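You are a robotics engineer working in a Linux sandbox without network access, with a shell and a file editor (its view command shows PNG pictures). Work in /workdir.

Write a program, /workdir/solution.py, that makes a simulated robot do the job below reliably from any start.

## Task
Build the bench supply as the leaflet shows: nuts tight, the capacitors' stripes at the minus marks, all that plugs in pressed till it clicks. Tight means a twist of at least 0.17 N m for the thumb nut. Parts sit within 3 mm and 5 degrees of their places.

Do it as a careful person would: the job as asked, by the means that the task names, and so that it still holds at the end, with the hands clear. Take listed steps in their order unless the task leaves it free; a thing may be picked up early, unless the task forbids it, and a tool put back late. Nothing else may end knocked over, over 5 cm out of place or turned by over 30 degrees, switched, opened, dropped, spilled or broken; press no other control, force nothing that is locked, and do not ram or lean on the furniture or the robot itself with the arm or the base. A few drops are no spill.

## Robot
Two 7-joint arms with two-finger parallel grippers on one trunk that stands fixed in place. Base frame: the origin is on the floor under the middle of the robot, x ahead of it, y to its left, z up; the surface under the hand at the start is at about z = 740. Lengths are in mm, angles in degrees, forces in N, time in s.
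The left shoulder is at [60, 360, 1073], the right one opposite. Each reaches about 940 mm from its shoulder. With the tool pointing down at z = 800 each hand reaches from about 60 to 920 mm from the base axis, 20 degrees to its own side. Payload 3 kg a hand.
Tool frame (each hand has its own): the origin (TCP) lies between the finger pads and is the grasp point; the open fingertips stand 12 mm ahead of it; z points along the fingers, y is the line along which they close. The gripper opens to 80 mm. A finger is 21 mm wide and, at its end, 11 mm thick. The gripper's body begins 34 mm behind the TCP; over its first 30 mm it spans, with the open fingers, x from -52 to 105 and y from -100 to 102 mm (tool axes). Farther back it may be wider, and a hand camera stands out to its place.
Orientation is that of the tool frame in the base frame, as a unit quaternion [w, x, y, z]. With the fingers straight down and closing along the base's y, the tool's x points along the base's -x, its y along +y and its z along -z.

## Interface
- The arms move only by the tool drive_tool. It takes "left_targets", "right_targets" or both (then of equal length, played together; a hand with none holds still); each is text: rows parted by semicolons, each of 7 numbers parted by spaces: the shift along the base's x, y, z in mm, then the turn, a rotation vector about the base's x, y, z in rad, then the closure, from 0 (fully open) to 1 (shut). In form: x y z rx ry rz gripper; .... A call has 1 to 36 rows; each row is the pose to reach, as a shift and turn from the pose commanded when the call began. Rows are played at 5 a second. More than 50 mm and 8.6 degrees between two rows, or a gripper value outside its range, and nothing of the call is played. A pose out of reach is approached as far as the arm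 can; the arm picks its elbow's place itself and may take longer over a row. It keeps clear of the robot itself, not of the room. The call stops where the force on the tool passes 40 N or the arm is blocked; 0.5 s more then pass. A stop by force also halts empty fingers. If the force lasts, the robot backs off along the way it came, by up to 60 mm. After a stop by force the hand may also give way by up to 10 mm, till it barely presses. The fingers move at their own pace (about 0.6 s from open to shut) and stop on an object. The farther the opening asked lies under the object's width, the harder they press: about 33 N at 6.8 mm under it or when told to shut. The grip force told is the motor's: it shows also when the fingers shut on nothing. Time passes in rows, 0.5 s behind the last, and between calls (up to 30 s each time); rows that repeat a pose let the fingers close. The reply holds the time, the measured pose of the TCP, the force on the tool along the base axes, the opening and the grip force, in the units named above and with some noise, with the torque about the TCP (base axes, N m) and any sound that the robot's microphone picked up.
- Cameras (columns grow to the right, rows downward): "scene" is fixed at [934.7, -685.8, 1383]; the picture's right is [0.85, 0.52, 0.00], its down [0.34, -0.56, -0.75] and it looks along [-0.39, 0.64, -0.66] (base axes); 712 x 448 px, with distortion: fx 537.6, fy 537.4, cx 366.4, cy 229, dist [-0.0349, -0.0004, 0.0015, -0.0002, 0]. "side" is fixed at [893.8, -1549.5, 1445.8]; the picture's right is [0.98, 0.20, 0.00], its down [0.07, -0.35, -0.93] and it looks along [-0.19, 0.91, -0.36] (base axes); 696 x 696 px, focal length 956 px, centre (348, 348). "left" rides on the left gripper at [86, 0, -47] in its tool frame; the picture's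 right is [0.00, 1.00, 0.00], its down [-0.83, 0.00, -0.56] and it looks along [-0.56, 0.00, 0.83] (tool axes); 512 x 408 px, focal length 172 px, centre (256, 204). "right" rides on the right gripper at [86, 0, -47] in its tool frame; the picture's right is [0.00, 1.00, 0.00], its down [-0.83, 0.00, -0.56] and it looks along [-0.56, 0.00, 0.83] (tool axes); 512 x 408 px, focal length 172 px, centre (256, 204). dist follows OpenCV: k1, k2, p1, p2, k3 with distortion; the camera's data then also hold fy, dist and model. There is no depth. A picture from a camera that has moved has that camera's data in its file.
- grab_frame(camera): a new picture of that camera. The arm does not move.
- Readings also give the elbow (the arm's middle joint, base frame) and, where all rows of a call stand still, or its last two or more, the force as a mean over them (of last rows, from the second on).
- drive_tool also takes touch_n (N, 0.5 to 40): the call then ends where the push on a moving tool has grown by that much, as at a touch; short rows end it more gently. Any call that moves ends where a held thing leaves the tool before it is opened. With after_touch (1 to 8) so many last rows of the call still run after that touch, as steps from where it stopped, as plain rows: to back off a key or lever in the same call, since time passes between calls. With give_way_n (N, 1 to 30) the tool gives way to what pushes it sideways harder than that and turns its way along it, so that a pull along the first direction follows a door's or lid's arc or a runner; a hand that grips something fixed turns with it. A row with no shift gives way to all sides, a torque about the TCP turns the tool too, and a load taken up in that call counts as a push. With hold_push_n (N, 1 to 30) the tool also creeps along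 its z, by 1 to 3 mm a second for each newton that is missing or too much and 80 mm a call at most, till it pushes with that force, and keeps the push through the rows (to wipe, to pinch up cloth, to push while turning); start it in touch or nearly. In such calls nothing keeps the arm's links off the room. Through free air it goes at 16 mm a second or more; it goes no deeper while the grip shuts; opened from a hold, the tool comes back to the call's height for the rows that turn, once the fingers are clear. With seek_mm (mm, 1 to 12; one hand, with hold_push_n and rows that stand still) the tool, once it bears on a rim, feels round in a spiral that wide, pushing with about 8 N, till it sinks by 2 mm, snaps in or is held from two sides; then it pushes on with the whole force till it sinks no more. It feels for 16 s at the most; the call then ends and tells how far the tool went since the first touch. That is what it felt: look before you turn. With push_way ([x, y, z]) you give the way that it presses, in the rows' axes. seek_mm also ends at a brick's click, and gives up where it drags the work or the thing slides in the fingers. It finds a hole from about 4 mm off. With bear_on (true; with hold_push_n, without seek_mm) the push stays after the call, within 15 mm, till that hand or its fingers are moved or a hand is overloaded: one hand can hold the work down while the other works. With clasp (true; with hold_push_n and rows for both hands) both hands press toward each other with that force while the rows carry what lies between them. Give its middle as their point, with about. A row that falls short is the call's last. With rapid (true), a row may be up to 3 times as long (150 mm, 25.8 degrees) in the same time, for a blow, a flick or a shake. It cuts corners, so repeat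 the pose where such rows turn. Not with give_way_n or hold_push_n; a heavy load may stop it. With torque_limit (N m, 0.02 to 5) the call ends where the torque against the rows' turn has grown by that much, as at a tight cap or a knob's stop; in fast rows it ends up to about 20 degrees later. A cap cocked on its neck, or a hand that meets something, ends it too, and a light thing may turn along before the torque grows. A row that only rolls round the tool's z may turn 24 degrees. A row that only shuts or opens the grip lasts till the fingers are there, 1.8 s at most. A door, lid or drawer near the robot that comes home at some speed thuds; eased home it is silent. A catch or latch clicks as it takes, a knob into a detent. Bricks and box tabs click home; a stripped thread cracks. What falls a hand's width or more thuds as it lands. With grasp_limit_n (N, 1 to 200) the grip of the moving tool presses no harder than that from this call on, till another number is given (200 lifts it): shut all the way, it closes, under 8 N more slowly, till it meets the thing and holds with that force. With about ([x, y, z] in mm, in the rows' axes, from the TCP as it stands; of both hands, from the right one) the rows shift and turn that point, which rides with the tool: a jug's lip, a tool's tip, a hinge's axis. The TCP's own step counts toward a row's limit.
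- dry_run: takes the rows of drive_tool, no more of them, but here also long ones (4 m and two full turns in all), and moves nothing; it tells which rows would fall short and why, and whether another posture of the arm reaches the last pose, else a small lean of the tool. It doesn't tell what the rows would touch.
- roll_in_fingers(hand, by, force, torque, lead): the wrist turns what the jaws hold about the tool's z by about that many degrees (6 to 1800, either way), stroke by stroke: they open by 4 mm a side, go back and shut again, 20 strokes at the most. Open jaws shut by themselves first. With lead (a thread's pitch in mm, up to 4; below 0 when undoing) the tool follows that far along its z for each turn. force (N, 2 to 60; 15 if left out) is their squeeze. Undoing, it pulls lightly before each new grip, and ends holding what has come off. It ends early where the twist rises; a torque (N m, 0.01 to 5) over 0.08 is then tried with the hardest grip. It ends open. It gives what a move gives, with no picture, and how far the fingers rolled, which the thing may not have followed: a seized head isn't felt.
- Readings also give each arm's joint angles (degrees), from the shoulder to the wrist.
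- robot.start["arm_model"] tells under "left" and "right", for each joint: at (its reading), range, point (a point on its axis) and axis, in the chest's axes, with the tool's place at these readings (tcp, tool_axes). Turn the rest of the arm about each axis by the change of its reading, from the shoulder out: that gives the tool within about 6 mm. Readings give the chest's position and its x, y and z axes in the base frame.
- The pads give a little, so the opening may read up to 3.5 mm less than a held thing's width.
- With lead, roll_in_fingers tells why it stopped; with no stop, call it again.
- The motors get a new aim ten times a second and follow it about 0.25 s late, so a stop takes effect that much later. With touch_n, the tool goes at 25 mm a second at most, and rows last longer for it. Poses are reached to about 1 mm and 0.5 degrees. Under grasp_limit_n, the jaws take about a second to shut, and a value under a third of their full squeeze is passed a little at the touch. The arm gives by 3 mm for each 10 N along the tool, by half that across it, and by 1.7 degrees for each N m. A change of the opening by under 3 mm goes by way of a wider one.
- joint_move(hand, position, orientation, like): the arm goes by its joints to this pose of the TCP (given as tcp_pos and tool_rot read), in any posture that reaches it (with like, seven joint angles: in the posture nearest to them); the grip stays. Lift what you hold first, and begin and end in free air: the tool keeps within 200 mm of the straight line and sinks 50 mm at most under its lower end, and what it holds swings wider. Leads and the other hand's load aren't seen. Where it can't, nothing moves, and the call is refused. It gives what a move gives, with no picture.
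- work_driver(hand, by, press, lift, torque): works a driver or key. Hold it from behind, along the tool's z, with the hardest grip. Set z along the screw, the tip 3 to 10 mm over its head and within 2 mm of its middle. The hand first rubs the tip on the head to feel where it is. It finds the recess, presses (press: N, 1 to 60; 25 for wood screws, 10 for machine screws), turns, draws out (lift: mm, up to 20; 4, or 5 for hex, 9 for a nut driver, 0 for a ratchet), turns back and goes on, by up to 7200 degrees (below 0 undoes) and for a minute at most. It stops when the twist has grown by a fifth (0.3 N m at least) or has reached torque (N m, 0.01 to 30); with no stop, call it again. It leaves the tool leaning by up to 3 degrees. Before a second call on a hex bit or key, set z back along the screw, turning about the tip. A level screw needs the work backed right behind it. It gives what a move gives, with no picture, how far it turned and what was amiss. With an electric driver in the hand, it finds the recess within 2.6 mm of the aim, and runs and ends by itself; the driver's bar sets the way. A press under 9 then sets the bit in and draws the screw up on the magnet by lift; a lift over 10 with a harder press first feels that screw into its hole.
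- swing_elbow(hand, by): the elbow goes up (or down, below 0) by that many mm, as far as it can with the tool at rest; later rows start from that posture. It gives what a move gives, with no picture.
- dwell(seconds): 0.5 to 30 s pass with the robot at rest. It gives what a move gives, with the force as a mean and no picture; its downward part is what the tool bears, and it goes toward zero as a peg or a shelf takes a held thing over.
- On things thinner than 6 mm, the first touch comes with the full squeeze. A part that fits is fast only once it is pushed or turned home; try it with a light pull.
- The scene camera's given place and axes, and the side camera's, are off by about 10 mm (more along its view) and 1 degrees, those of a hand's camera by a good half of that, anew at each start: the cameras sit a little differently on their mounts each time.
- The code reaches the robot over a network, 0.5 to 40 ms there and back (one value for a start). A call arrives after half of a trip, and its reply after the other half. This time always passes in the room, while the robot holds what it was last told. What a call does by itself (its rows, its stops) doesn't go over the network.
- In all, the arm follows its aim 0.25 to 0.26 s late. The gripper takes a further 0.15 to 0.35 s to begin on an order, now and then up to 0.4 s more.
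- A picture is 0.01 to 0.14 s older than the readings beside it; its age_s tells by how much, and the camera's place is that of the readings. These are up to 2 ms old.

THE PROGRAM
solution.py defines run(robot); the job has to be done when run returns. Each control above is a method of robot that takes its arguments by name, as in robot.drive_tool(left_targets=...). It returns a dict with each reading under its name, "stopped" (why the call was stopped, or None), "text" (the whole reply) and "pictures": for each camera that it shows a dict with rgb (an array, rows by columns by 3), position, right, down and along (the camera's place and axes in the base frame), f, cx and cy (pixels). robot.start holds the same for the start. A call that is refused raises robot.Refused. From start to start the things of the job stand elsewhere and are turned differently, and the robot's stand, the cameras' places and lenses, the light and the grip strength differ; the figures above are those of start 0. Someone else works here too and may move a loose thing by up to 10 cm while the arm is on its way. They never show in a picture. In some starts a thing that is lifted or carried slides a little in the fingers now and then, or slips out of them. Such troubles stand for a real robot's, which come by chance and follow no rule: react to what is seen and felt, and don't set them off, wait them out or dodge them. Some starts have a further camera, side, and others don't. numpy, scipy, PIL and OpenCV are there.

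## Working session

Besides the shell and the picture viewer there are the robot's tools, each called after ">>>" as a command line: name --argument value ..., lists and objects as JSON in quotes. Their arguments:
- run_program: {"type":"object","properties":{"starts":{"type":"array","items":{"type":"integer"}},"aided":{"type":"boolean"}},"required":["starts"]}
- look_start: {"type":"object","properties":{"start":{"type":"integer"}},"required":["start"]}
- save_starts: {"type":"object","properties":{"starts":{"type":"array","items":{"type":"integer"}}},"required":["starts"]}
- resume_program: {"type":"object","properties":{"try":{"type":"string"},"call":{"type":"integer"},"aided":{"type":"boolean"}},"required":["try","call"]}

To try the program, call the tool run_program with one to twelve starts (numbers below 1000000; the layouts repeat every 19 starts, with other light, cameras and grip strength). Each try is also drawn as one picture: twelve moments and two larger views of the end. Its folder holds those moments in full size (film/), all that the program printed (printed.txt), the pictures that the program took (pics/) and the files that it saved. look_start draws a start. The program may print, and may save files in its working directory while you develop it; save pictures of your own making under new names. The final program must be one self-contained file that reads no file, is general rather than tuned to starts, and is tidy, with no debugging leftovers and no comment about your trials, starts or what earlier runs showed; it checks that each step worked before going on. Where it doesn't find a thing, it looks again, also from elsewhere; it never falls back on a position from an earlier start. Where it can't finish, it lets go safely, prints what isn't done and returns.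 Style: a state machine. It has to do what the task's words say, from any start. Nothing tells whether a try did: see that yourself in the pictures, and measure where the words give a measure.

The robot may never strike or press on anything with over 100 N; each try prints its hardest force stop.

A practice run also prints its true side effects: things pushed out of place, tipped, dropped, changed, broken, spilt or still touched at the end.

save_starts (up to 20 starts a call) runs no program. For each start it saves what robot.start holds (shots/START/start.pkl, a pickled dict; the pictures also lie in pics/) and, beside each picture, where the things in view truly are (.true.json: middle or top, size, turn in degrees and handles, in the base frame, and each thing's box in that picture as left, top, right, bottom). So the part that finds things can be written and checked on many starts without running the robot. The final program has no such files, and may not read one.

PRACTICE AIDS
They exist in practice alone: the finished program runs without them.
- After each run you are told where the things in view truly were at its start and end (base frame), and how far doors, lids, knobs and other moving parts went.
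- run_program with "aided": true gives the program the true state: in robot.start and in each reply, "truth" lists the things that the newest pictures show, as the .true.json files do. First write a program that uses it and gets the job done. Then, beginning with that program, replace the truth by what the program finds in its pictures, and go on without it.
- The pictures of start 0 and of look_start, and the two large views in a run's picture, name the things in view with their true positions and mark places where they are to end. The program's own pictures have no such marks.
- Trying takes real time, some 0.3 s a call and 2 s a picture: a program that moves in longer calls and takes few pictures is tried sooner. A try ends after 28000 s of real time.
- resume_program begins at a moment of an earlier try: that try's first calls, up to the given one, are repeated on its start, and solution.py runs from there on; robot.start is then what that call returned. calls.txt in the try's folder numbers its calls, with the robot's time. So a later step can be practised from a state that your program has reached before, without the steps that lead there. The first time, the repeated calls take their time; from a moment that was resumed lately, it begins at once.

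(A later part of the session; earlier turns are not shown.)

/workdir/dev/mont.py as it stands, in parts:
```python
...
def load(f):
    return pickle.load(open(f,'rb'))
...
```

```bash
cd /workdir && cat src/i_job.py
```

```text
# ---------------------------------------------------------------- the job

# Where each hand's camera looks from, in the chassis's frame: x, y, z, yaw from that frame's y, and lean.
VIEWPOINTS = {
    "right": ((190, 60, 190, -90, 0), (200, 90, 200, -50, 10), (230, -80, 250, 0, 0), (250, -210, 170, 0, 0),
              (170, -70, 210, 0, 25), (50, 20, 220, 0, -15), (100, -40, 190, 60, 0), (200, 130, 200, 140, -15),
              (310, 100, 210, 140, -25)),
    "left": ((-230, -120, 250, 0, 0), (-255, -130, 170, 0, 0), (-145, -72, 190, 0, 25), (-5, -60, 190, 0, 0),
             (-60, 90, 220, 0, -20), (-195, 50, 170, 0, 0), (-275, 30, 190, -60, 0), (-145, 10, 190, -90, 0),
             (-145, 110, 190, -130, 0))}
MOST_SETBACKS = 12
TIGHT = 0.25
# How far above its seat a part may still be when it has gone in.
SEATED = {Fixing.RACK: 1.5, Fixing.STACK: 1.5, Fixing.SCREW: 8, Fixing.CLIP: 6, Fixing.PLUG: -math.inf}


class State(Enum):
    SURVEY = "survey"
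    CHOOSE = "choose"
    LOCATE = "locate"
    PICK = "pick"
    CARRY = "carry"
    INSERT = "insert"
    FASTEN = "fasten"
    RELEASE = "release"
    PRESS = "press"
    CHECK = "check"
    RECOVER = "recover"
    LET_GO = "let_go"
    FINISH = "finish"
    DONE = "done"


class Job:
    """The state machine. Each state is a method that returns the next state or raises Trouble."""

    def __init__(self, robot):
        self.robot, self.sounds = robot, []
        self.arms = [Arm(robot, side, self.sounds) for side in ("right", "left")]
        self.todo, self.blocked, self.plugged, self.setbacks = leaflet_steps(), [], [], 0
        self.bench = self.plan = self.located = None

    @property
    def arm(self):
        """The arm in use; the other one waits at its home."""
        return self.arms[0]

    def run(self):
        state = State.SURVEY
        while state is not State.DONE:
            try:
                state = getattr(self, state.value)()
            except (Trouble, self.robot.Refused) as trouble:
                print(f"{state.value}: {trouble}")
                if isinstance(trouble, Slip):
                    self.part_is_loose()
                self.setbacks += 1
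                state = {State.RECOVER: State.LET_GO, State.LET_GO: State.FINISH,
                         State.FINISH: State.DONE}.get(state, State.RECOVER)

    # -------- states

    def survey(self):
        """Finds the chassis, then looks all round it with each hand, which also calibrates the cameras."""
        glimpses = [] if self.setbacks else [arm.view(self.robot.start) for arm in self.arms]
        for arm in self.arms:
            arm.glide(arm.home)
        bench = Bench(Thing(CHASSIS, find_chassis(itertools.chain(glimpses, self.overviews()))))
        views, points = [], []
        for arm in self.arms:
            self.use(arm)
            own = [self.look_from(bench.chassis.pose, *viewpoint) for viewpoint in VIEWPOINTS[arm.side]]
            points.append(self.calibrate(own, bench.chassis))
            views += own
        bench.chassis.pose = fit(CHASSIS, bench.chassis.pose, views)[0]
        bench.leaflet = find_leaflet(np.vstack(points), bench.chassis.pose[:3, 3])
        bench.take_stock(views)
        self.bench = bench
        return State.CHOOSE

    def choose(self):
        """Plans the next step. A part that has tumbled, or is awkward to bring in one go, is first put aside."""
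        self.plan = None
        if not self.todo or self.setbacks > MOST_SETBACKS:
            return State.FINISH
        if self.bench is None:
            return State.SURVEY
        if self.bench.missing():
            return State.LOCATE
        step = self.todo[0]
        things = self.bench.loose(step.kind)
        if self.located in things:
            things = [self.located]
            if step.fixing is Fixing.STACK and self.sits(self.located.pose, step):
                return self.tick_off(self.located)
        planners = [Planner(self.bench, self.arms, thing, step) for thing in things]
        plans = self.feasible(best_first(entry for planner in planners for entry in planner.direct()))
        if not plans or plans[0].score < 0.4:
            plans += self.feasible(planners[0].roundabout())
        if not plans:
            self.blocked = []
            self.bench.lose(things[0])
            raise Trouble(f"there is no way to take the {step.kind.name}")
        self.plan = max(plans, key=lambda plan: plan.score)
        return State.PICK

    def locate(self):
        """Looks for a part that has been moved or has fallen, from all round each place where it may be."""
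        bench = self.bench
        kind = bench.missing()[0]
        for target in bench.hiding_places(kind):
            views = self.look_round(target, kind)
            pose, sureness = find_anyhow(kind, views, target, 90, bench.things)
            middle = carry(pose, kind.middle)
            if sureness > 0.3 and (sureness < SURE or np.linalg.norm((middle - target)[:2]) > 35):
                views = self.look_round(middle - 10 * UP, kind)
                pose, sureness = find_anyhow(kind, views, middle, 30, bench.things)
            self.located = bench.found(kind, pose, views) if sureness > SURE else None
            if self.located:
                return State.CHOOSE
        print(f"the {kind.name} is not to be found")
        return State.FINISH

    def pick(self):
        """Looks at the part from close by, takes it and lifts it."""
        plan, thing = self.plan, self.plan.thing
        self.use(plan.arm)
        arm = self.arm
        arm.closure = closure_for(plan.pick.opening)
        self.travel(drawn_back(plan.approach, 45))
        if thing is not self.located:
            pose, sureness = judge(thing.kind, thing.pose, [arm.look()], self.bench.others(thing))
            if sureness < 0.3:
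                raise Trouble(f"the {thing.kind.name} is no longer where it was")
            thing.pose = pose
        if not all(any(arm.glide(drawn_back(plan.approach, height), stride=stride, touch_n=5) for _ in range(2))
                   for height, stride in ((4, 8), (0, 3))):
            self.blocked.append(plan.approach)
            raise Trouble(f"something is in the way to the {thing.kind.name}")
        arm.set_opening(0, grasp_limit_n=200)
        if not self.grips():
            raise Trouble(f"the fingers did not get the {thing.kind.name}")
        x, _, z = (inverse(arm.pose) @ thing.pose @ plan.grasp.pose)[:3, 3]
        arm.held = shift(x, 0, z) @ inverse(plan.grasp.pose)
        if not arm.glide(raised(arm.pose, 8 + thing.kind.pins * upright(thing.pose)), stride=5, touch_n=15):
            arm.held = None
            raise Trouble(f"the {thing.kind.name} did not come up")
        return State.CARRY

    def carry(self):
        """Brings the part over its seat and looks at both."""
        step = self.plan.step
        self.travel(raised(self.goal(), step.entry + (12 if step.detour else 20)))
        view = self.arm.look()
        self.check_hold(view)
        if not step.detour:
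            seat = self.bench.seat(step)
            self.check_base(view)
            if distance(seat, self.bench.seat(step)) > 6:
                self.setbacks += 1
                return State.CARRY if self.setbacks < MOST_SETBACKS else State.LET_GO
        return State.INSERT

    def insert(self):
        """Lowers the part into its seat. Where it lands on a rim it is set down anew, then felt in."""
        arm, step, snaps = self.arm, self.plan.step, self.sounds.count("snap")
        floor = 3.5 if step.fixing is Fixing.CLIP else -4

        def seated():
            return self.sounds.count("snap") > snaps or self.height() < SEATED[step.fixing]

        def short_of(depth):
            return not seated() and self.height() > step.entry - depth

        for attempt in range(3):
            for height, stride in ((8, 6), (4, 2), (1.5, 2))[attempt > 0:]:
                arm.glide(raised(self.goal(), step.entry + height), stride=stride, touch_n=4 + 11 * (attempt > 0))
            arm.glide(raised(self.goal(), floor), stride=2, touch_n=4)
            if step.fixing is Fixing.REST:
                return State.RELEASE
            if self.height() > step.entry + 8:
                break
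            for force in (8, 13, 19):
                if force == 13 and attempt > 0 and short_of(4):
                    arm.seek()
                if seated() or force > 8 and short_of(1.5):
                    break
                arm.press(force, self.height() - floor + (force / 2 if floor < 0 else 0))
            deep = step.fixing is not Fixing.PLUG and self.height() < min(step.entry - 4, SEATED[step.fixing] + 6)
            if self.grips() and (seated() or deep):
                return State.FASTEN if step.fixing is Fixing.SCREW else State.RELEASE
        raise Trouble(f"the {step.kind.name} did not go in")

    def fasten(self):
        """Spins the nut down with a light grip, stroke by stroke, then tightens it with a hard one."""
        arm, seat = self.arm, self.bench.seat(self.plan.step)
        height, snug = np.clip(self.height(), 0, 7), False
        seat[:2, 3] = (arm.pose @ arm.held)[:2, 3]
        self.plan.thing.pose, arm.held = seat, None
        for _ in range(20):
            start = shift(*seat[:3, 3] + (height + 23) * UP) @ pointing_down(0)
            start = start @ turn("z", -arm.easy_yaw(start) - 140)
            arm.set_opening(33)
            if not arm.drive(arm.line(arm.pose, start, turning=22), rapid=True):
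                raise Trouble("the hand cannot turn round the nut")
            arm.set_opening(0, grasp_limit_n=200 if snug else 12)
            if not self.grips():
                raise Trouble("the nut is not on its stud")
            angles = np.arange(2, 61, 2) if snug else np.arange(22, 287, 22)
            arm.drive([arm.pose @ shift(z=a / 360) @ turn("z", a) for a in angles], torque_limit=TIGHT if snug else 0.1)
            resisted = "torque grew" in arm.text
            if snug and resisted:
                return State.RELEASE
            height, snug = max(height - angles[-1] / 360, 0), resisted
        raise Trouble("the nut does not get tight")

    def release(self):
        """Lets go and draws the hand up."""
        arm, plan, step = self.arm, self.plan, self.plan.step
        plan.thing.pose = arm.pose @ arm.held if step.fixing is Fixing.REST else self.bench.seat(step)
        self.open_and_rise(plan.end.opening)
        if step.detour:
            self.setbacks += 1
            plan.thing.pose = levelled(step.kind, plan.thing.pose)
            if plan.grasp.tumbled or plan.thing is self.located or step.kind.pins:
                self.bench.lose(plan.thing)
            return State.CHOOSE
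        return State.PRESS if self.unlatched() else State.CHECK

    def press(self):
        """Pushes on what is plugged in, the latest first, till every catch has been heard to take."""
        for thing in [self.plan.thing] * self.plan.step.clicks + self.plugged[::-1]:
            found = Planner(self.bench, self.arms, thing, None).fingertips()
            if found:
                self.use(found[0])
                arm, tool = found
                arm.closure = 1.0
                self.travel(raised(tool, 20))
                arm.glide(raised(tool, 6), stride=5, touch_n=4)
                for force in (4, 9, 15):
                    if self.unlatched():
                        arm.press(force, arm.pose[2, 3] - tool[2, 3] + 2 + force / 2)
                arm.glide(raised(arm.pose, 30), stride=10)
            if not self.unlatched():
                break
        return State.CHECK

    def check(self):
        """Looks whether the part sits where it should, unless a click or a tight thread has told so."""
        step, thing = self.plan.step, self.plan.thing
        if step.clicks and "snap" not in self.sounds:
            raise Trouble(f"the {thing.kind.name} has not clicked")
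        if step.fixing is Fixing.STACK or self.unlatched():
            pose, sureness = judge(thing.kind, thing.pose, [self.arm.look()], self.bench.others(thing))
            if sureness < 0.3 or not self.sits(pose, step):
                raise Trouble(f"the {thing.kind.name} is not seen in its place")
        if self.unlatched():
            print(f"not done: a catch let go in step {step.number} and has not clicked again")
        return self.tick_off(thing)

    def recover(self):
        """After trouble, a part in the hand is tried once more and then put aside; any other is looked for anew."""
        arm, plan = self.arm, self.plan
        if plan is None:
            return State.CHOOSE
        if arm.held is None or not self.grips():
            return State.LET_GO
        plan.failures += 1
        if plan.failures > 1:
            aside = not plan.step.detour and Planner(self.bench, self.arms, plan.thing, plan.step).put_down(arm, plan.grasp)
            if not aside:
                return State.LET_GO
            self.plan, self.located = aside, plan.thing
        arm.glide(raised(arm.pose, 8), stride=3, touch_n=15)
        return State.CARRY

    def let_go(self):
        """Sets down what may be in the hand, and notes the part as one to look for."""
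        arm = self.arm
        if arm.held is not None and self.grips():
            arm.glide(raised(arm.pose, TABLE + 10 - arm.pose[2, 3]), stride=3, touch_n=4)
        self.part_is_loose()
        self.bench.lose(self.plan.thing)
        self.open_and_rise(self.plan.pick.opening)
        return State.CHOOSE

    def finish(self):
        """Tells what is not done, and takes the hand away."""
        for step in self.todo:
            print(f"not done: step {step.number}, the {step.kind.name}")
        self.travel(self.arm.home)
        return State.DONE

    # -------- keeping track

    def tick_off(self, thing):
        step = self.todo.pop(0)
        thing.base = self.bench.all(step.base)[0]
        self.plugged += [thing] * step.clicks
        self.located, self.blocked, self.setbacks = None, [], 0
        self.sounds.clear()
        return State.CHOOSE

    def part_is_loose(self):
        if self.arm.held is not None:
            self.plan.thing.pose, self.arm.held = self.arm.pose @ self.arm.held, None

    def sits(self, pose, step):
        """Whether a part at this pose is in the seat of the step."""
        seat = self.bench.seat(step)
        askew = 0 if step.any_turn else wrap(yaw_of(pose) - yaw_of(seat), step.kind.period or 360)
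        return distance(pose, seat) < 2.8 and tilt_of(pose) < 3 and abs(askew) < 4.5

    def goal(self):
        """The tool's pose at which the part in hand sits in its seat."""
        return self.bench.seat(self.plan.step) @ inverse(self.arm.held)

    def height(self):
        """How far the part in hand is above its seat."""
        return self.arm.pose[2, 3] - self.goal()[2, 3]

    def unlatched(self):
        """Whether, by the sounds of this step, a catch is open that should be shut."""
        return self.sounds.count("snap") - self.sounds.count("pop") < self.plan.step.clicks

    def grips(self):
        return self.arm.closure == 1 and -4 < self.arm.opening - self.plan.grasp.width < 3

    # -------- moving

    def use(self, arm):
        """Only one arm is over the bench at a time."""
        if arm is not self.arm:
            self.travel(self.arm.home)
            self.arms = self.arms[::-1]

    def travel(self, goal):
        arm = self.arm
        load = () if arm.held is None else (self.plan.thing, arm.held)
        rows = self.bench.route(arm, goal, *load) if self.bench else arm.line(arm.pose, goal)
        if not arm.drive(rows + rows[-1:]):
            raise Trouble("the arm was stopped on its way")

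    def open_and_rise(self, opening):
        arm = self.arm
        arm.held = None
        arm.set_opening(opening)
        arm.glide(drawn_back(arm.pose, 10), stride=5)
        arm.glide(drawn_back(arm.pose, 30))

    def feasible(self, plans):
        """A list with the first of the plans that the arm can really follow, or an empty one."""
        tried = []
        for plan in plans:
            end = self.bench.seat(plan.step) @ plan.grasp.pose
            if (any(distance(plan.approach, pose) < 6 and angle(plan.approach, pose) < 12 for pose in self.blocked)
                    or any(angle(plan.approach, a) < 5 and angle(end, b) < 60 for a, b in tried)):
                continue
            tried.append((plan.approach, end))
            over, above = raised(plan.approach, 70), raised(end, 70)
            self.use(plan.arm)
            if plan.arm.reaches([over, plan.approach, over, above, end]):
                return [plan]
            if len(tried) > 25:
                break
        return []

    # -------- looking

    def look_from(self, frame, x, y, z, yaw, lean):
        """A picture with the camera at this place in the frame, facing yaw from the frame's y."""
        self.arm.glide(frame @ shift(x, y, z) @ pointing_down(90 + yaw, lean) @ shift(*-CAMERA))
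        return self.arm.look()

    def overviews(self):
        """Pictures from high above the bench, one after the other."""
        for y, yaw in itertools.product((0, -200, 200), (-45, -90)):
            yield self.look_from(shift(z=TABLE), 450, y, 330, yaw, 0)

    def look_round(self, target, kind):
        """Up to four pictures of the target from all round, high enough to clear a part of this kind."""
        choices = [(arm, viewpoints(self.bench, arm, target, 42 + 1.5 * min(kind.span, 35))) for arm in self.arms]
        arm, tools = max(choices, key=lambda choice: min(len(choice[1]), 13))
        self.use(arm)
        tools = [tools[i] for i in sorted({int(share * len(tools)) for share in (0.1, 0.37, 0.63, 0.9)}) if tools]
        if tools and arm.stance(arm.pose)[3] > np.mean([arm.stance(tool)[3] for tool in tools]):
            tools.reverse()
        arm.closure, views = 0.0, []
        for tool in tools:
            arm.drive(self.bench.route(arm, tool) + [tool])
            views.append(arm.look())
        return views or [arm.look()]

    def calibrate(self, views, chassis):
        """Learns the mount and the colour cast of the camera in use; returns the points found on the way."""
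        arm = self.arm
        for view in views:
            view.remount(np.eye(4))
            view.bench_colour = np.zeros(3)
        mount, points = calibrate(views)
        for view in views:
            view.remount(mount)
        chassis.pose, share = best_chassis(Area(views, chassis.pose, (190, 140), 2.6))
        if share < 0.5:
            raise Trouble("the chassis is not seen well")
        arm.mount = mount @ refine_mount(views, chassis)
        for view in views:
            view.remount(arm.mount)
        around = np.vstack([rectangle((300 + gap, 190 + gap), 0)[:, :3] for gap in (0, 20, 40)])
        arm.bench_colour = np.median(colour_of(carry(chassis.pose, around), views, [chassis])[0], axis=0)
        for view in views:
            view.bench_colour = arm.bench_colour
        return points

    def check_hold(self, view):
        """Sees whether the part has slid or turned in the fingers."""
        arm, plan, thing = self.arm, self.plan, self.plan.thing
        if not self.grips():
            raise Slip(f"the {thing.kind.name} is no longer in the fingers")
        others, believed = self.bench.others(thing), arm.pose @ arm.held
        down = arm.pose[:3, :3] @ -plan.approach[2, :3]
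        slid = [shift(*slide * down) @ believed for slide in (0, 3, 6)]
        pose, share = max((fit(thing.kind, pose, [view], others, (0.3, 0.3, 2, 0, 0, 0), reaches=(3, 2, 1.5))
                           for pose in slid), key=lambda entry: entry[1])
        slide = (pose - believed)[:3, 3] @ down
        pose = shift(*slide * down) @ believed if abs(slide) > 1.5 else believed
        turned, better = fit(thing.kind, pose, [view], others, (2, 0.3, 2, 0, 4, 2), arm.pose, reaches=(4, 3, 2, 1.5))
        thing.pose = turned if better > share + (0 if plan.grasp.tumbled else 0.2) else pose
        arm.held = inverse(arm.pose) @ thing.pose

    def check_base(self, view):
        """Sees where the chassis stands now, and the board or panel on it if the part is to go there."""
        bench, arm = self.bench, self.arm
        if not bench.follow_chassis(view):
            arm.glide(raised(arm.pose, 70), stride=20)
            bench.follow_chassis(arm.look())
        base = bench.all(self.plan.step.base)[0]
        if base is not bench.chassis:
            bench.move(base, fit(base.kind, base.pose, [view], bench.others(base), (1, 1, 0, 0, 0, 0.6))[0])


def run(robot):
    Job(robot).run()
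```

```bash
cd /workdir && cat dev/hook.py dev/trace.py dev/lg.sh dev/lg2.sh dev/d3.py dev/k5.py; ls runs | tail -30; ls runs/028_start36
```

```text
import pickle, time, os
def log(*a): print(*a,file=open('log.txt','a'))
def fmt(T): return '[%.1f %.1f %.1f | yaw %.1f tilt %.1f]'%(T[0,3],T[1,3],T[2,3]-TABLE,yaw_of(T if T[2,2]>0 else T@turn('y',180)),tilt_of(T if T[2,2]>0 else T@turn('y',180)))
import re
class Spy:
    def __init__(s,r): s.r=r;s.start=r.start;s.Refused=r.Refused;s.n=0;s.t=0;s.truth=r.start.get('truth')
    def __getattr__(s,k):
        f=getattr(s.r,k)
        def g(**kw):
            rep=f(**kw)
            if k!='dry_run': s.n+=1
            s.t=rep.get('time',s.t)
            if rep.get('truth'): s.truth=rep['truth']
            if k=='grab_frame': return rep
            h=kw.get('hand') or ('left' if 'left_targets' in kw else 'right' if 'right_targets' in kw else None)
            o={a:b for a,b in kw.items() if not a.endswith('targets') and a!='hand'}
            ex=[l for l in rep['text'].split('\n') if not re.match(r'(time|left|right|chest)[ _:]',l)]
            rows=kw.get(f'{h}_targets','').split(';')
            if h and 'time' in rep:
                print(h,rep[h+'_tcp_pos'],rep[h+'_tool_rot'],rep[h+'_joint angles'],rep[h+'_elbow'],file=open('joints.txt','a'))
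                p=rep[h+'_tcp_pos'];log('   #%d t=%.0f %s %s n=%d last=%s %s -> %.1f %.1f %.1f F%s M%s op %.1f g %.0f %s'%(s.n,rep['time'],k[:5],h[0],len(rows),[round(float(v),1) for v in rows[-1].split()[:3]],o or '',p[0],p[1],p[2]-TABLE,rep[h+'_wrist_force'],rep[h+'_moment'],rep[h+'_opening'],rep[h+'_grasp_force'],' / '.join(ex)))
            else: log('   #%d'%s.n,k,o,rep['text'].replace('\n',' / ')[:400])
            return rep
        return g
_look=Arm.look;_cnt=[0]
def _look2(self):
    v=_look(self);_cnt[0]+=1;v.name='w%03d_%s'%(_cnt[0],self.side)
    pickle.dump(dict(rgb=v.rgb,told=v.told,tool=v.tool,opening=v.opening,pose=v.pose,f=v.focal,bench=v.bench_colour,truth=self.robot.truth if hasattr(self.robot,'n') else None),open(v.name+'.pkl','wb'));log('   look',v.name);return v
Arm.look=_look2
def overlay(v,things,name=None,others=(),k=4):
    px=np.vstack([edge_pixels(v,t.kind,t.pose,[o for o in list(things)+list(others) if o is not t])[1] for t in things])
    if not len(px): return
    lo=np.maximum(px.min(0)-14,0).astype(int);hi=(px.max(0)+14).astype(int);k=min(500/(hi-lo)[0],400/(hi-lo)[1])
    im=cv2.resize(v.rgb[lo[1]:hi[1],lo[0]:hi[0],::-1],None,fx=k,fy=k,interpolation=cv2.INTER_CUBIC)
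    for a in px: cv2.circle(im,tuple(((a-lo+.5)*k-.5).round().astype(int).tolist()),1,(255,0,255),-1)
    im=im[::-1,::-1].copy()
    if name: cv2.putText(im,name,(3,14),0,.5,(0,255,255),1);cv2.imwrite('o_%s.png'%name,im)
    return im
def B(u,w,z): return np.array([(u+w)*.70711,(w-u)*.70711,z])
TR={'supply chassis':('CHASSIS',0),'ring transformer':('RING',0),'clamp disc':('DISC',0),'board spacer':('SPACER',0),'regulator board':('BOARD',12),'cooling fan':('FAN',0),'thumb nut':('NUT',0),'smoothing capacitor':('CAPACITOR',11),'square rectifier':('RECTIFIER',11),'cube relay':('RELAY',32),'fuse carrier':('FUSE',32),'heat sink':('SINK',32)}
def from_truth(tr): return [Thing(globals()[TR[t['name']][0]],placed(*t['centre'][:2],TABLE+TR[t['name']][1],t['yaw'])) for t in tr if t['name'] in TR]
def dump_state(j,f):
    b=j.bench;pickle.dump(dict(key=j.robot.start['left_tcp_pos'],things=[(t.kind.name,t.pose,b.things.index(t.base) if t.base else None) for t in b.things],leaflet=b.leaflet,outline=b.outline,holes=[(t.kind.name,t.pose) for t in b.holes],seen={k.name:p for k,p in b.last_seen.items()},mounts={a.side:a.mount for a in j.arms},colours={a.side:a.bench_colour for a in j.arms},todo=len(j.todo),arm=j.arm.side,plugged=[b.things.index(t) for t in j.plugged],sounds=list(j.sounds)),open(f,'wb'))
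def load_state(j,S):
    K={v.name:v for v in globals().values() if isinstance(v,Kind)};T=[Thing(K[n],p) for n,p,_ in S['things']]
    for t,(_,_,i) in zip(T,S['things']): t.base=None if i is None else T[i]
    b=j.bench=Bench(T[0]);b.things=T;b.leaflet=S['leaflet'];b.outline=S['outline'];b.holes=[Thing(K[n],p) for n,p in S['holes']];b.last_seen={K[n]:p for n,p in S['seen'].items()};j.todo=j.todo[len(j.todo)-S['todo']:]
    j.plugged=[T[i] for i in S['plugged']];j.sounds+=S['sounds']
    for a in j.arms: a.mount=S['mounts'][a.side];a.bench_colour=S['colours'][a.side]
    j.arms.sort(key=lambda a:a.side!=S['arm'])
def plan_text(j,p):
    g=p.grasp;return '%s %s %s score %.2f ease %.2f/%.2f w %.0f skew %d z %.0f lean %.0f->%.0f bank %.0f yaw %.0f->%.0f open %d/%d cost %.2f %s'%(p.thing.kind.name,p.step.fixing.name,p.arm.side,p.score,p.pick.ease,p.end.ease,g.width,g.skew,g.pose[2,3],p.pick.stance[4],p.end.stance[4],p.pick.stance[5],p.pick.stance[3],p.end.stance[3],round(p.pick.opening),round(p.end.opening),g.cost,fmt2(p.thing.pose))
def fmt2(T): return '[%.1f %.1f %.1f | yaw %.1f tilt %.1f]'%(T[0,3],T[1,3],T[2,3]-TABLE,yaw_of(T),tilt_of(T))
def _wrap_state(name):
    f=getattr(Job,name)
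    def g(self,*a):
        t0=time.process_time()
        if self.robot.t>globals().get('CAP',1500) and name=='choose': log('!! CAP');return State.FINISH
        log('>>',name,self.todo[0].kind.name if self.todo else '')
        try: r=f(self,*a)
        except Exception as e: log('!! TROUBLE',name,repr(e));raise
        if name in('choose','recover') and self.plan and r in(State.PICK,State.CARRY): log('plan',plan_text(self,self.plan),'cpu %.0f'%(time.process_time()-t0))
        if name=='survey':
            log('stock',[(t.kind.name,fmt(t.pose)) for t in self.bench.things if t.base is None],'missing',[k.name for k in self.bench.missing()],'cpu %.0f'%(time.process_time()-t0),'call',self.robot.n)
        if name=='locate' and self.located: log('judge located',self.located.kind.name,fmt2(self.located.pose))
        if name in('survey','check'): dump_state(self,'st_%03d.pkl'%self.robot.n)
        return r
    setattr(Job,name,g)
for _s in State:
    if _s is not State.DONE: _wrap_state(_s.value)
import sys
_fit=fit
def fit(kind,pose,views,others=(),freedom=None,axes=None,**k):
    p,q=_fit(kind,pose,views,others,freedom,axes,**k);who=sys._getframe(1).f_code.co_name
    if who.startswith(('check','follow')) or who=='<genexpr>' and sys._getframe(2).f_code.co_name=='check_hold':
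        A=axes if axes is not None else pose;d=(carry(p,kind.middle)-carry(pose,kind.middle))@A[:3,:3];r=np.degrees(twist(pose,p))@A[:3,:3]
        log('fit',who.replace('<genexpr>','check_slid'),kind.name,d.round(1),r.round(1),'%.2f'%q)
    return p,q
_judge=judge
def judge(kind,pose,views,others):
    p,q=_judge(kind,pose,views,others);who=sys._getframe(1).f_code.co_name
    if who in('pick','check'): log('judge',who,kind.name,(inverse(pose)@p)[:3,3].round(1),'%.1f'%wrap(yaw_of(p)-yaw_of(pose)),'%.2f'%q)
    return p,q
_anyhow=find_anyhow
def find_anyhow(kind,views,target,reach,others):
    t0=time.process_time();p,q=_anyhow(kind,views,target,reach,others);log('judge anyhow',kind.name,[v.name[:4] for v in views],target.round(),reach,fmt2(p),carry(p,kind.middle).round(),'%.2f'%q,'cpu %.0f'%(time.process_time()-t0))
    pickle.dump(dict(kind=kind.name,views=[v.name for v in views],target=target,reach=reach,things=[(t.kind.name,t.pose) for t in others],pose=p,q=q),open('any_%s.pkl'%views[0].name[:4],'wb'));return p,q
_drive=Arm.drive;_job=[None]
def _drive2(self,*a,**k):
    r=_drive(self,*a,**k);j=_job[0]
    if j and self.held is not None and j.plan and ('touch_n' in k or 'hold_push_n' in k):
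        S=j.bench.seat(j.plan.step);e=self.pose@self.held;log('      err',((e-S)[:3,3]@turn('z',yaw_of(j.bench.chassis.pose))[:3,:3]).round(1),(np.degrees(twist(S,e))@S[:3,:3]).round(1))
    return r
Arm.drive=_drive2
def make_job(robot):
    j=_job[0]=Job(Spy(robot))
    near=[S for S in globals().get('STATES',[]) if np.linalg.norm(np.array(S['key'])-robot.start['left_tcp_pos'])<2 or robot.start['time']>1]
    if near:
        load_state(j,near[0]);j.survey=lambda:State.CHOOSE
        if robot.start['time']<1:
            for a in j.arms: a.glide(a.home)
    return j
_hp=Bench.hiding_places
Bench.hiding_places=lambda s,k:_hp(s,k)[:globals().get('PLACES',6)]
def run(robot):
    j=make_job(robot);j.run();log('END',len(j.todo),j.sounds)
#!/bin/bash
# compact log view
sed -e 's/stopped in row \([0-9]*\) ([a-z]* hand): the force on the tool changed by as much as was asked; the commanded pose now lies on the row.s line, as far along as the tool got/TOUCH@\1/' -e 's/(the readings are from after the stop)//' -e 's/; the commanded pose is now the measured one//' -e "s/'//g" -e 's/stops so far[^/]*//' -e 's/, push_way: \[0, 0, -1\]//' -e 's/ M\[[^]]*\]//' -e 's/drive //' -e 's/last=//' -e 's/^ *//' "$@" | grep -v '^look' | awk '/^err/{printf " %s",$0;next}{printf "\n%s",$0}' | tr -s ' '
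#!/bin/bash
# very compact log: plans, fits, insert moves, troubles
/workdir/dev/lg.sh "$1" | awk '/^>> /{st=$2} /^plan|^!!|^judge|^END|^stock/{print;next} /^fit/{print;next} st=="insert"&&/^#/{print;next} /stopped|left the tool|heard|out of reach/&&st!="fasten"{print}' | sed -e 's/^#\([0-9]*\) t=[0-9]* [lr] n=[0-9]* \[[^]]*\]/#\1/' -e 's/ -> [-0-9.]* [-0-9.]* [-0-9.]* F/ F/' -e 's/ g [0-9]* / /' -e 's/{touch_n: /{t/' -e 's/hold_push_n: /p/' -e 's/fit check_//' -e 's/the [a-z]* tool went since the first touch://' -e 's/stopped in row [0-9]* ([a-z]* hand)://' -e 's/\[ /[/g' | cut -c1-${2:-170}
# offline planner over all steps
exec(open('/workdir/dev/off.py').read())
log=lambda *a:None
exec(open('/workdir/dev/trace.py').read())
class R:
    start=pickle.load(open('shots/1/start.pkl','rb'));Refused=KeyError;t=0
    def dry_run(**k): return dict(text='')
def _use(s,a):
    if a is not s.arm: s.arm.pose=s.arm.home;s.arms=s.arms[::-1]
Job.use=_use
def job(f):
    j=Job(R);load_state(j,pickle.load(open(f,'rb')))
    for a in j.arms: a.pose=a.home
    return j
def short(p): return '%s%s %s%.2f%s%s%s'%(p.step.fixing.name+'-' if p.step.detour else '',p.thing.kind.name[:4],p.arm.side[0],p.score,'/%.0f'%p.pick.stance[4] if abs(p.pick.stance[4])>.1 else '','>%.0f'%p.end.stance[4] if abs(p.end.stance[4]-p.pick.stance[4])>1 else '','w%d'%p.grasp.width if p.thing.kind in(FAN,PANEL) else '')
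def do(j,check=False):
    p=j.plan;t=p.thing;b=j.bench;a=p.arm;o=''
    if check:
        a.opening=p.pick.opening;rows=b.route(a,drawn_back(p.approach,45));a.pose=raised(t.pose@p.grasp.pose,8+t.kind.pins);a.opening=p.grasp.width
        rows2=b.route(a,raised(b.seat(p.step)@p.grasp.pose,p.step.entry+20),t,inverse(p.grasp.pose))
        assert all(distance(x,y)<49 and angle(x,y)<8.6 for R_ in(rows,rows2) for x,y in zip(R_,R_[1:]))
        o='[%d %d: %s]'%(len(rows),len(rows2),' '.join('%d'%(carry(r@inverse(p.grasp.pose),t.kind.skin)[:,2].min()-TABLE) for r in rows2))
    t.pose=b.seat(p.step);a.pose=raised(t.pose@p.grasp.pose,40)
    if p.step.fixing is Fixing.REST: t.pose=tipped(t.kind,t.pose,a.pose[:3,1])
    if p.step.fixing is Fixing.RACK: t.pose[2,3]-=t.kind.pins-p.step.entry
    if not p.step.detour: j.tick_off(t)
    return o
if __name__=='__main__':
  for f in sys.argv[1:]:
    j=job(f);b=j.bench;o=[];t0=time.time()
    while j.todo and len(o)<30:
        st=j.todo[0];t1=time.time()
        try: j.choose()
        except Trouble: o.append('%s NONE'%st.kind.name[:4]);break
        o.append(short(j.plan)+('(%ds)'%(time.time()-t1) if time.time()-t1>8 else '')+do(j,os.environ.get('ROUTE')))
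    print(f[7:-4],'%.0fs'%(time.time()-t0),('\n' if os.environ.get('ROUTE') else '; ').join(o),flush=True)
exec(open('/workdir/dev/off.py').read())
S=pickle.load(open('/workdir/shots/0/start.pkl','rb'))
class R: start=S
ARMS={s:Arm(R,s,[]) for s in('left','right')}
def fk(side,q):
    M=S['arm_model'][side];T=shift(z=1073);out=[]
    for p,a,at,v in zip(M['point'],M['axis'],M['at'],q):
        T=T@shift(*p)@spin(np.array(a)*math.radians(v-at))@shift(*-np.array(p));out.append((carry(T,p),T[:3,:3]@a))
    return out
def joints(f):
    for l in open(f):
        side=l.split()[0];p,r,q,e=[eval(x) for x in re.findall(r'\[[^]]*\]',l)]
        T=shift(*p);T[:3,:3]=Rotation.from_quat([*r[1:],r[0]]).as_matrix();yield side,T,q,e
if __name__=='__main__':
  rows=[]
  for f in glob.glob('/workdir/runs/02[456]*/joints.txt'):
    last=None
    for side,T,q,e in joints(f):
        yaw,lean,bank=heading_of(T)
        if abs(lean)<28 or T[2,3]>TABLE+60 or (last is not None and distance(last,T)<30): continue
        last=T;a=ARMS[side];p,ax=fk(side,q)[5];w=a.wrist(T);mz=w[:3,2]
        if ax@mz<0: ax=-ax
        rows.append((side,lean,wrap(yaw-a.easy_yaw(T)),a.spare_reach(T),q[5],q[4],q[6],math.degrees(math.asin(ax[2])),math.degrees(math.asin(mz[2])),(p+132*ax)[2]-carry(w,(0,0,132))[2],p[2]-w[2,3],f.split('/')[-2]))
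  rows.sort(key=lambda r:(r[0],r[4]))
  print('side lean dyaw spare j6 j5 j7 | axis elev real, model | dz cheek, dz centre')
  for r in rows[:70]: print(r[0][0],*['%5.0f'%v for v in r[1:-1]],r[-1])
024_start2
024_start7
025_start0
025_start1
025_start12
025_start3
025_start5
025_start7
025_start8
025_start9
026_start20
026_start22
026_start23
026_start24
026_start25
026_start27
026_start28
026_start30
028_start19
028_start21
028_start26
028_start29
028_start31
028_start32
028_start33
028_start34
028_start35
028_start36
028_start37
028_start41
any_w052.pkl
any_w056.pkl
any_w060.pkl
any_w064.pkl
any_w068.pkl
any_w072.pkl
any_w076.pkl
any_w080.pkl
any_w084.pkl
any_w088.pkl
any_w092.pkl
any_w096.pkl
calls.txt
film
film.png
joints.txt
log.txt
pics
printed.txt
solution.py
st_039.pkl
st_055.pkl
st_071.pkl
st_087.pkl
st_104.pkl
st_120.pkl
st_171.pkl
st_226.pkl
st_277.pkl
st_295.pkl
st_313.pkl
st_330.pkl
st_345.pkl
st_362.pkl
st_381.pkl
w001_right.pkl
w002_right.pkl
w003_right.pkl
w004_right.pkl
w005_right.pkl
w006_right.pkl
w007_right.pkl
w008_right.pkl
w009_right.pkl
w010_left.pkl
w011_left.pkl
w012_left.pkl
w013_left.pkl
w014_left.pkl
w015_left.pkl
w016_left.pkl
w017_left.pkl
w018_left.pkl
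w019_left.pkl
w020_left.pkl
w021_left.pkl
w022_left.pkl
w023_left.pkl
w024_left.pkl
w025_left.pkl
w026_left.pkl
w027_left.pkl
w028_left.pkl
w029_left.pkl
w030_left.pkl
w031_left.pkl
w032_left.pkl
w033_left.pkl
w034_left.pkl
w035_left.pkl
w036_left.pkl
w037_left.pkl
w038_left.pkl
w039_left.pkl
w040_right.pkl
w041_right.pkl
w042_right.pkl
w043_right.pkl
w044_right.pkl
w045_right.pkl
w046_right.pkl
w047_right.pkl
w048_right.pkl
w049_right.pkl
w050_right.pkl
w051_right.pkl
w052_right.pkl
w053_right.pkl
w054_right.pkl
w055_right.pkl
w056_right.pkl
w057_right.pkl
w058_right.pkl
w059_right.pkl
w060_right.pkl
w061_right.pkl
w062_right.pkl
w063_right.pkl
w064_right.pkl
w065_right.pkl
w066_right.pkl
w067_right.pkl
w068_right.pkl
w069_right.pkl
w070_right.pkl
w071_right.pkl
w072_right.pkl
w073_right.pkl
w074_right.pkl
w075_right.pkl
w076_right.pkl
w077_right.pkl
w078_right.pkl
w079_right.pkl
w080_right.pkl
w081_right.pkl
w082_right.pkl
w083_right.pkl
w084_right.pkl
w085_right.pkl
w086_right.pkl
w087_right.pkl
w088_right.pkl
w089_right.pkl
w090_right.pkl
w091_right.pkl
w092_right.pkl
w093_right.pkl
w094_right.pkl
w095_right.pkl
w096_right.pkl
w097_right.pkl
w098_right.pkl
w099_right.pkl
```

```bash
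cd /workdir && dev/lg.sh runs/028_start36/log.txt | cut -c1-220 | tail -70
```

```text
!! TROUBLE choose Trouble(there is no way to take the fan)
>> recover fan
>> choose fan
>> locate fan
#454 t=951 r n=4 [0.3, -0.2, -0.3] -> 902.5 -274.5 103.0 F[0.6, 0.4, -0.3] op 80.0 g 0 
#456 t=959 r n=36 [-19.6, 111.1, -24.2] -> 881.8 -163.4 79.4 F[-0.1, -0.3, -0.7] op 80.0 g 0 
#457 t=960 r n=2 [1.1, 0.0, -0.8] -> 883.7 -163.0 77.9 F[-0.4, 0.8, 0.2] op 80.0 g 0 
#459 t=962 r n=11 [-1.7, -48.0, -7.0] -> 882.4 -211.3 71.2 F[-0.7, -0.7, 0.1] op 80.0 g 0 
#461 t=964 r n=8 [3.0, -19.5, -0.3] -> 885.1 -231.0 71.0 F[-0.1, -0.2, -0.1] op 80.0 g 0 
judge anyhow fan [w084, w085, w086, w087] [ 940. -211. 740.] 90 [954.8 -197.3 21.0 | yaw 132.1 tilt 90.0] [ 940. -211. 761.] 0.84 cpu 7
judge located fan [939.6 -211.1 0.0 | yaw -47.9 tilt 0.0]
>> choose fan
#462 dry_run {} right hand would fall short: row 1, 2, 3, 4, 5 (row 1: joint 3, 7 at its end (1 is at the shoulder); short by 42.0 mm and 17.0 degrees; another posture of the arm reaches the last pose)
#462 dry_run {} right hand would fall short: row 1, 2, 3, 4, 5 (row 1: joint 3, 7 at its end (1 is at the shoulder); short by 42.0 mm and 17.0 degrees; another posture of the arm reaches the last pose)
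#462 dry_run {} right hand would fall short: row 1, 2, 3, 4 (row 1: joint 3, 7 at its end (1 is at the shoulder); short by 42.0 mm and 17.0 degrees; another posture of the arm reaches the last pose)
#462 dry_run {} right hand would fall short: row 1, 2, 3 (row 1: joint 3, 7 at its end (1 is at the shoulder); short by 42.0 mm and 17.0 degrees; another posture of the arm reaches the last pose)
!! TROUBLE choose Trouble(there is no way to take the fan)
>> recover fan
>> choose fan
>> locate fan
#463 t=975 r n=4 [0.2, 0.2, -0.1] -> 885.1 -231.0 71.0 F[0.5, -0.9, -0.4] op 80.0 g 0 
#465 t=977 r n=8 [-3.3, 19.9, -0.1] -> 881.6 -211.1 70.6 F[0.5, 0.0, -0.1] op 80.0 g 0 
#467 t=980 r n=11 [1.2, 47.7, 8.0] -> 882.4 -162.9 79.0 F[-0.1, -0.3, -0.3] op 80.0 g 0 
#469 t=987 r n=36 [20.1, -112.4, 24.6] -> 903.9 -275.8 103.9 F[0.6, 0.0, 0.0] op 80.0 g 0 
#470 t=988 r n=2 [-1.4, 0.5, -0.3] -> 902.3 -275.0 102.9 F[0.5, 1.0, 0.1] op 80.0 g 0 
judge anyhow fan [w088, w089, w090, w091] [ 940. -211. 740.] 90 [954.7 -197.1 21.3 | yaw 132.5 tilt 90.0] [ 940. -211. 761.] 0.91 cpu 9
judge located fan [939.6 -211.0 0.0 | yaw -47.5 tilt 0.0]
>> choose fan
#471 dry_run {} right hand would fall short: row 3, 6, 7, 8, 9, 10 (row 3: joint 1, 2 at its end (1 is at the shoulder); short by 40.0 mm and 40.0 degrees; another posture of the arm reaches the last pose)
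#471 dry_run {} right hand would fall short: row 3, 6, 7, 8, 9, 10 (row 3: joint 1, 2 at its end (1 is at the shoulder); short by 40.0 mm and 40.0 degrees; another posture of the arm reaches the last pose)
#471 dry_run {} right hand would fall short: row 3, 6, 7, 8, 9 (row 3: joint 1, 2 at its end (1 is at the shoulder); short by 40.0 mm and 40.0 degrees; another posture of the arm reaches the last pose)
#471 dry_run {} right hand would fall short: row 3, 6, 7, 8, 9 (row 3: joint 1, 2 at its end (1 is at the shoulder); short by 40.0 mm and 40.0 degrees; another posture of the arm reaches the last pose)
!! TROUBLE choose Trouble(there is no way to take the fan)
>> recover fan
>> choose fan
>> locate fan
#472 t=1000 r n=4 [0.2, -0.2, 0.7] -> 902.4 -275.3 103.6 F[-0.1, -0.4, -0.3] op 80.0 g 0 
#474 t=1008 r n=36 [-19.6, 112.0, -24.8] -> 882.7 -163.2 79.4 F[0.2, 0.4, 0.5] op 80.0 g 0 
#475 t=1009 r n=2 [0.1, -0.1, -0.8] -> 882.6 -163.4 78.5 F[-0.5, -1.0, 0.3] op 80.0 g 0 
#477 t=1012 r n=11 [-0.8, -47.6, -7.6] -> 881.9 -210.9 70.1 F[0.3, 0.0, 0.5] op 80.0 g 0 
#479 t=1014 r n=8 [3.4, -19.8, 0.8] -> 885.5 -230.4 71.4 F[-1.0, -0.5, -0.3] op 80.0 g 0 
judge anyhow fan [w092, w093, w094, w095] [ 940. -211. 740.] 90 [954.8 -197.1 21.3 | yaw 132.2 tilt 90.0] [ 940. -211. 761.] 0.89 cpu 9
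judge located fan [939.6 -210.9 0.0 | yaw -47.8 tilt 0.0]
>> choose fan
#480 dry_run {} right hand would fall short: row 1, 2, 3, 4, 5 (row 1: joint 3, 7 at its end (1 is at the shoulder); short by 41.0 mm and 17.0 degrees; another posture of the arm reaches the last pose)
#480 dry_run {} right hand would fall short: row 1, 2, 3, 4, 5 (row 1: joint 3, 7 at its end (1 is at the shoulder); short by 41.0 mm and 17.0 degrees; another posture of the arm reaches the last pose)
#480 dry_run {} right hand would fall short: row 1, 2, 3, 4 (row 1: joint 3, 7 at its end (1 is at the shoulder); short by 41.0 mm and 17.0 degrees; another posture of the arm reaches the last pose)
#480 dry_run {} right hand would fall short: row 1, 2, 3 (row 1: joint 3, 7 at its end (1 is at the shoulder); short by 41.0 mm and 17.0 degrees; another posture of the arm reaches the last pose)
!! TROUBLE choose Trouble(there is no way to take the fan)
>> recover fan
>> choose fan
>> locate fan
#481 t=1026 r n=4 [-0.1, -0.2, -0.5] -> 884.8 -230.9 71.2 F[-0.4, -0.5, 0.0] op 80.0 g 0 
#483 t=1028 r n=8 [-2.9, 20.0, -0.3] -> 882.4 -211.0 70.8 F[-0.9, -0.1, 0.3] op 80.0 g 0 
#485 t=1031 r n=11 [0.4, 47.8, 7.8] -> 882.7 -163.2 78.0 F[-0.3, 0.0, 0.8] op 80.0 g 0 
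#487 t=1039 r n=36 [19.8, -111.9, 25.6] -> 901.8 -275.0 104.0 F[-0.4, 0.3, 0.2] op 80.0 g 0 
#488 t=1040 r n=2 [0.7, -0.1, -0.4] -> 903.2 -274.9 103.0 F[-0.4, 0.8, 0.7] op 80.0 g 0 
judge anyhow fan [w096, w097, w098, w099] [ 940. -211. 740.] 90 [924.4 -224.8 20.9 | yaw 132.3 tilt 90.0] [ 940. -211. 761.] 0.86 cpu 8
judge located fan [939.6 -211.0 0.0 | yaw -47.7 tilt 0.0]
>> choose fan
#489 dry_run {} right hand would fall short: row 3, 6, 7, 8, 9, 10 (row 3: joint 1, 2 at its end (1 is at the shoulder); short by 39.0 mm and 40.0 degrees; another posture of the arm reaches the last pose)
#489 dry_run {} right hand would fall short: row 3, 6, 7, 8, 9, 10 (row 3: joint 1, 2 at its end (1 is at the shoulder); short by 39.0 mm and 40.0 degrees; another posture of the arm reaches the last pose)
#489 dry_run {} right hand would fall short: row 3, 6, 7, 8, 9 (row 3: joint 1, 2 at its end (1 is at the shoulder); short by 39.0 mm and 40.0 degrees; another posture of the arm reaches the last pose)
#489 dry_run {} right hand would fall short: row 3, 6, 7, 8, 9 (row 3: joint 1, 2 at its end (1 is at the shoulder); short by 39.0 mm and 40.0 degrees; another posture of the arm reaches the last pose)
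!! TROUBLE choose Trouble(there is no way to take the fan)
>> recover fan
>> choose fan
>> finish fan
#490 t=1055 r n=21 [-553.2, -125.1, 207.0] -> 350.2 -399.3 309.8 F[-0.8, -0.3, -0.3] op 80.0 g 0 
END 5 []
```

```bash
cd /workdir && python3 - <<'E'
import pickle,numpy as np
S=pickle.load(open('shots/0/start.pkl','rb'))
for s in('left','right'):
    M=S['arm_model'][s]
    print(s)
    for k in M: print(' ',k,np.round(M[k],1).tolist())
E
awk '{print}' runs/028_start36/joints.txt | python3 -c "
import sys,re
for i,l in enumerate(sys.stdin):
    p,r,q,e=[eval(x) for x in re.findall(r'\[[^]]*\]',l)]
    if abs(p[2]-1050)<3 or i%25==0: print(i,l[0],p,q,e)
"
```

```text
left
  at [7.5, 9.8, 3.8, 113.2, -0.8, 57.0, 11.7]
  range [[-164.0, 164.0], [-99.0, 99.0], [-164.0, 164.0], [6.0, 174.0], [-164.0, 164.0], [-33.0, 179.0], [-209.0, 119.0]]
  point [[60.0, 360.0, 0.0], [60.0, 360.0, 0.0], [113.5, 353.0, 311.4], [193.2, 336.9, 297.3], [552.9, 263.7, 157.4], [552.9, 263.7, 157.4], [639.0, 245.9, 50.4]]
  axis [[0.0, 0.0, -1.0], [0.1, 1.0, 0.0], [-0.2, 0.0, -1.0], [0.2, 1.0, -0.0], [-0.8, 0.2, 0.5], [0.2, 1.0, 0.0], [0.0, 0.0, 1.0]]
0 r [350.5, -400.2, 1049.2] [-22.7, -48.7, 14.3, 162.7, 11.7, 65.6, -18.1] [-100.4, -269.4, 1338.8]
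1 l [349.1, 400.2, 1050.0] [-0.1, -48.2, -7.5, 163.0, -6.2, 65.0, -2.5] [-123.3, 370.5, 1342.5]
11 r [350.3, -399.6, 1050.6] [-45.7, -56.9, 34.8, 161.1, 30.1, 72.9, -34.5] [-63.4, -165.2, 1303.4]
25 l [462.6, 172.4, 762.9] [-24.7, 33.1, 39.9, 140.5, -59.7, 23.9, -8.9] [287.0, 405.5, 1304.2]
50 l [350.5, 97.1, 772.2] [-32.1, 41.2, 59.2, 147.8, -78.6, 35.0, -100.6] [300.0, 427.4, 1281.3]
75 l [412.6, 32.5, 761.1] [-15.3, 44.4, 50.3, 132.6, -67.2, 35.7, -68.1] [324.5, 365.7, 1261.7]
100 l [473.7, -22.2, 793.6] [-16.7, 55.9, 60.2, 117.8, -66.8, 51.6, -150.9] [353.3, 374.4, 1217.1]
125 l [474.4, -22.0, 788.3] [-15.7, 55.4, 58.7, 117.5, -65.7, 50.4, -151.3] [352.3, 371.8, 1216.9]
150 l [585.7, -138.2, 793.0] [7.9, 67.9, 51.6, 77.5, -55.8, 61.5, -165.9] [361.3, 251.4, 1141.7]
175 l [584.3, -137.6, 787.6] [34.7, 53.1, 11.1, 81.2, -11.8, 46.9, 101.0] [300.0, 173.6, 1200.2]
200 l [553.0, 21.2, 820.8] [28.3, 30.6, 6.0, 116.3, -5.2, 33.4, 98.7] [258.2, 242.0, 1303.6]
225 l [552.9, 22.1, 815.6] [28.1, 31.2, 6.2, 116.2, -5.6, 33.1, 99.1] [261.7, 241.6, 1298.9]
238 l [349.4, 399.6, 1049.7] [3.0, -48.3, -10.4, 162.9, -8.4, 65.3, -0.4] [-121.1, 385.2, 1343.1]
250 r [519.8, -69.0, 800.5] [-97.9, -40.0, 132.9, 124.2, 50.5, 37.4, 15.7] [155.3, -123.8, 1276.8]
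275 r [559.6, -113.0, 818.2] [-96.2, -46.6, 122.7, 120.9, 57.5, 46.6, 36.3] [157.2, -109.5, 1259.2]
300 r [786.0, -226.9, 787.6] [-129.8, -71.4, 125.6, 78.8, 55.1, 52.9, 33.2] [313.2, -160.7, 1127.7]
325 r [616.2, -43.4, 833.5] [-100.9, -55.1, 122.8, 102.7, 56.3, 56.1, 43.6] [183.1, -95.0, 1217.1]
350 r [902.3, -276.4, 819.3] [-158.5, -82.6, 125.8, 44.2, 95.0, 66.5, 91.0] [379.7, -304.7, 1066.7]
375 r [885.1, -231.0, 811.0] [-157.4, -68.5, 155.7, 58.0, 38.7, 40.3, -209.6] [368.4, -267.2, 1120.4]
390 r [350.2, -399.3, 1049.8] [-54.3, -62.9, 41.9, 160.4, 37.2, 77.6, -40.8] [-41.9, -121.5, 1271.4]Traceback (most recent call last):
  File "<stdin>", line 6, in <module>
    return _wrapfunc(a, 'round', decimals=decimals, out=out)
    return _wrapit(obj, method, *args, **kwds)
    result = getattr(arr, method)(*args, **kwds)
numpy._core._exceptions._UFuncOutputCastingError: Cannot cast ufunc 'multiply' output from dtype('float64') to dtype('bool') with casting rule 'same_kind'
```

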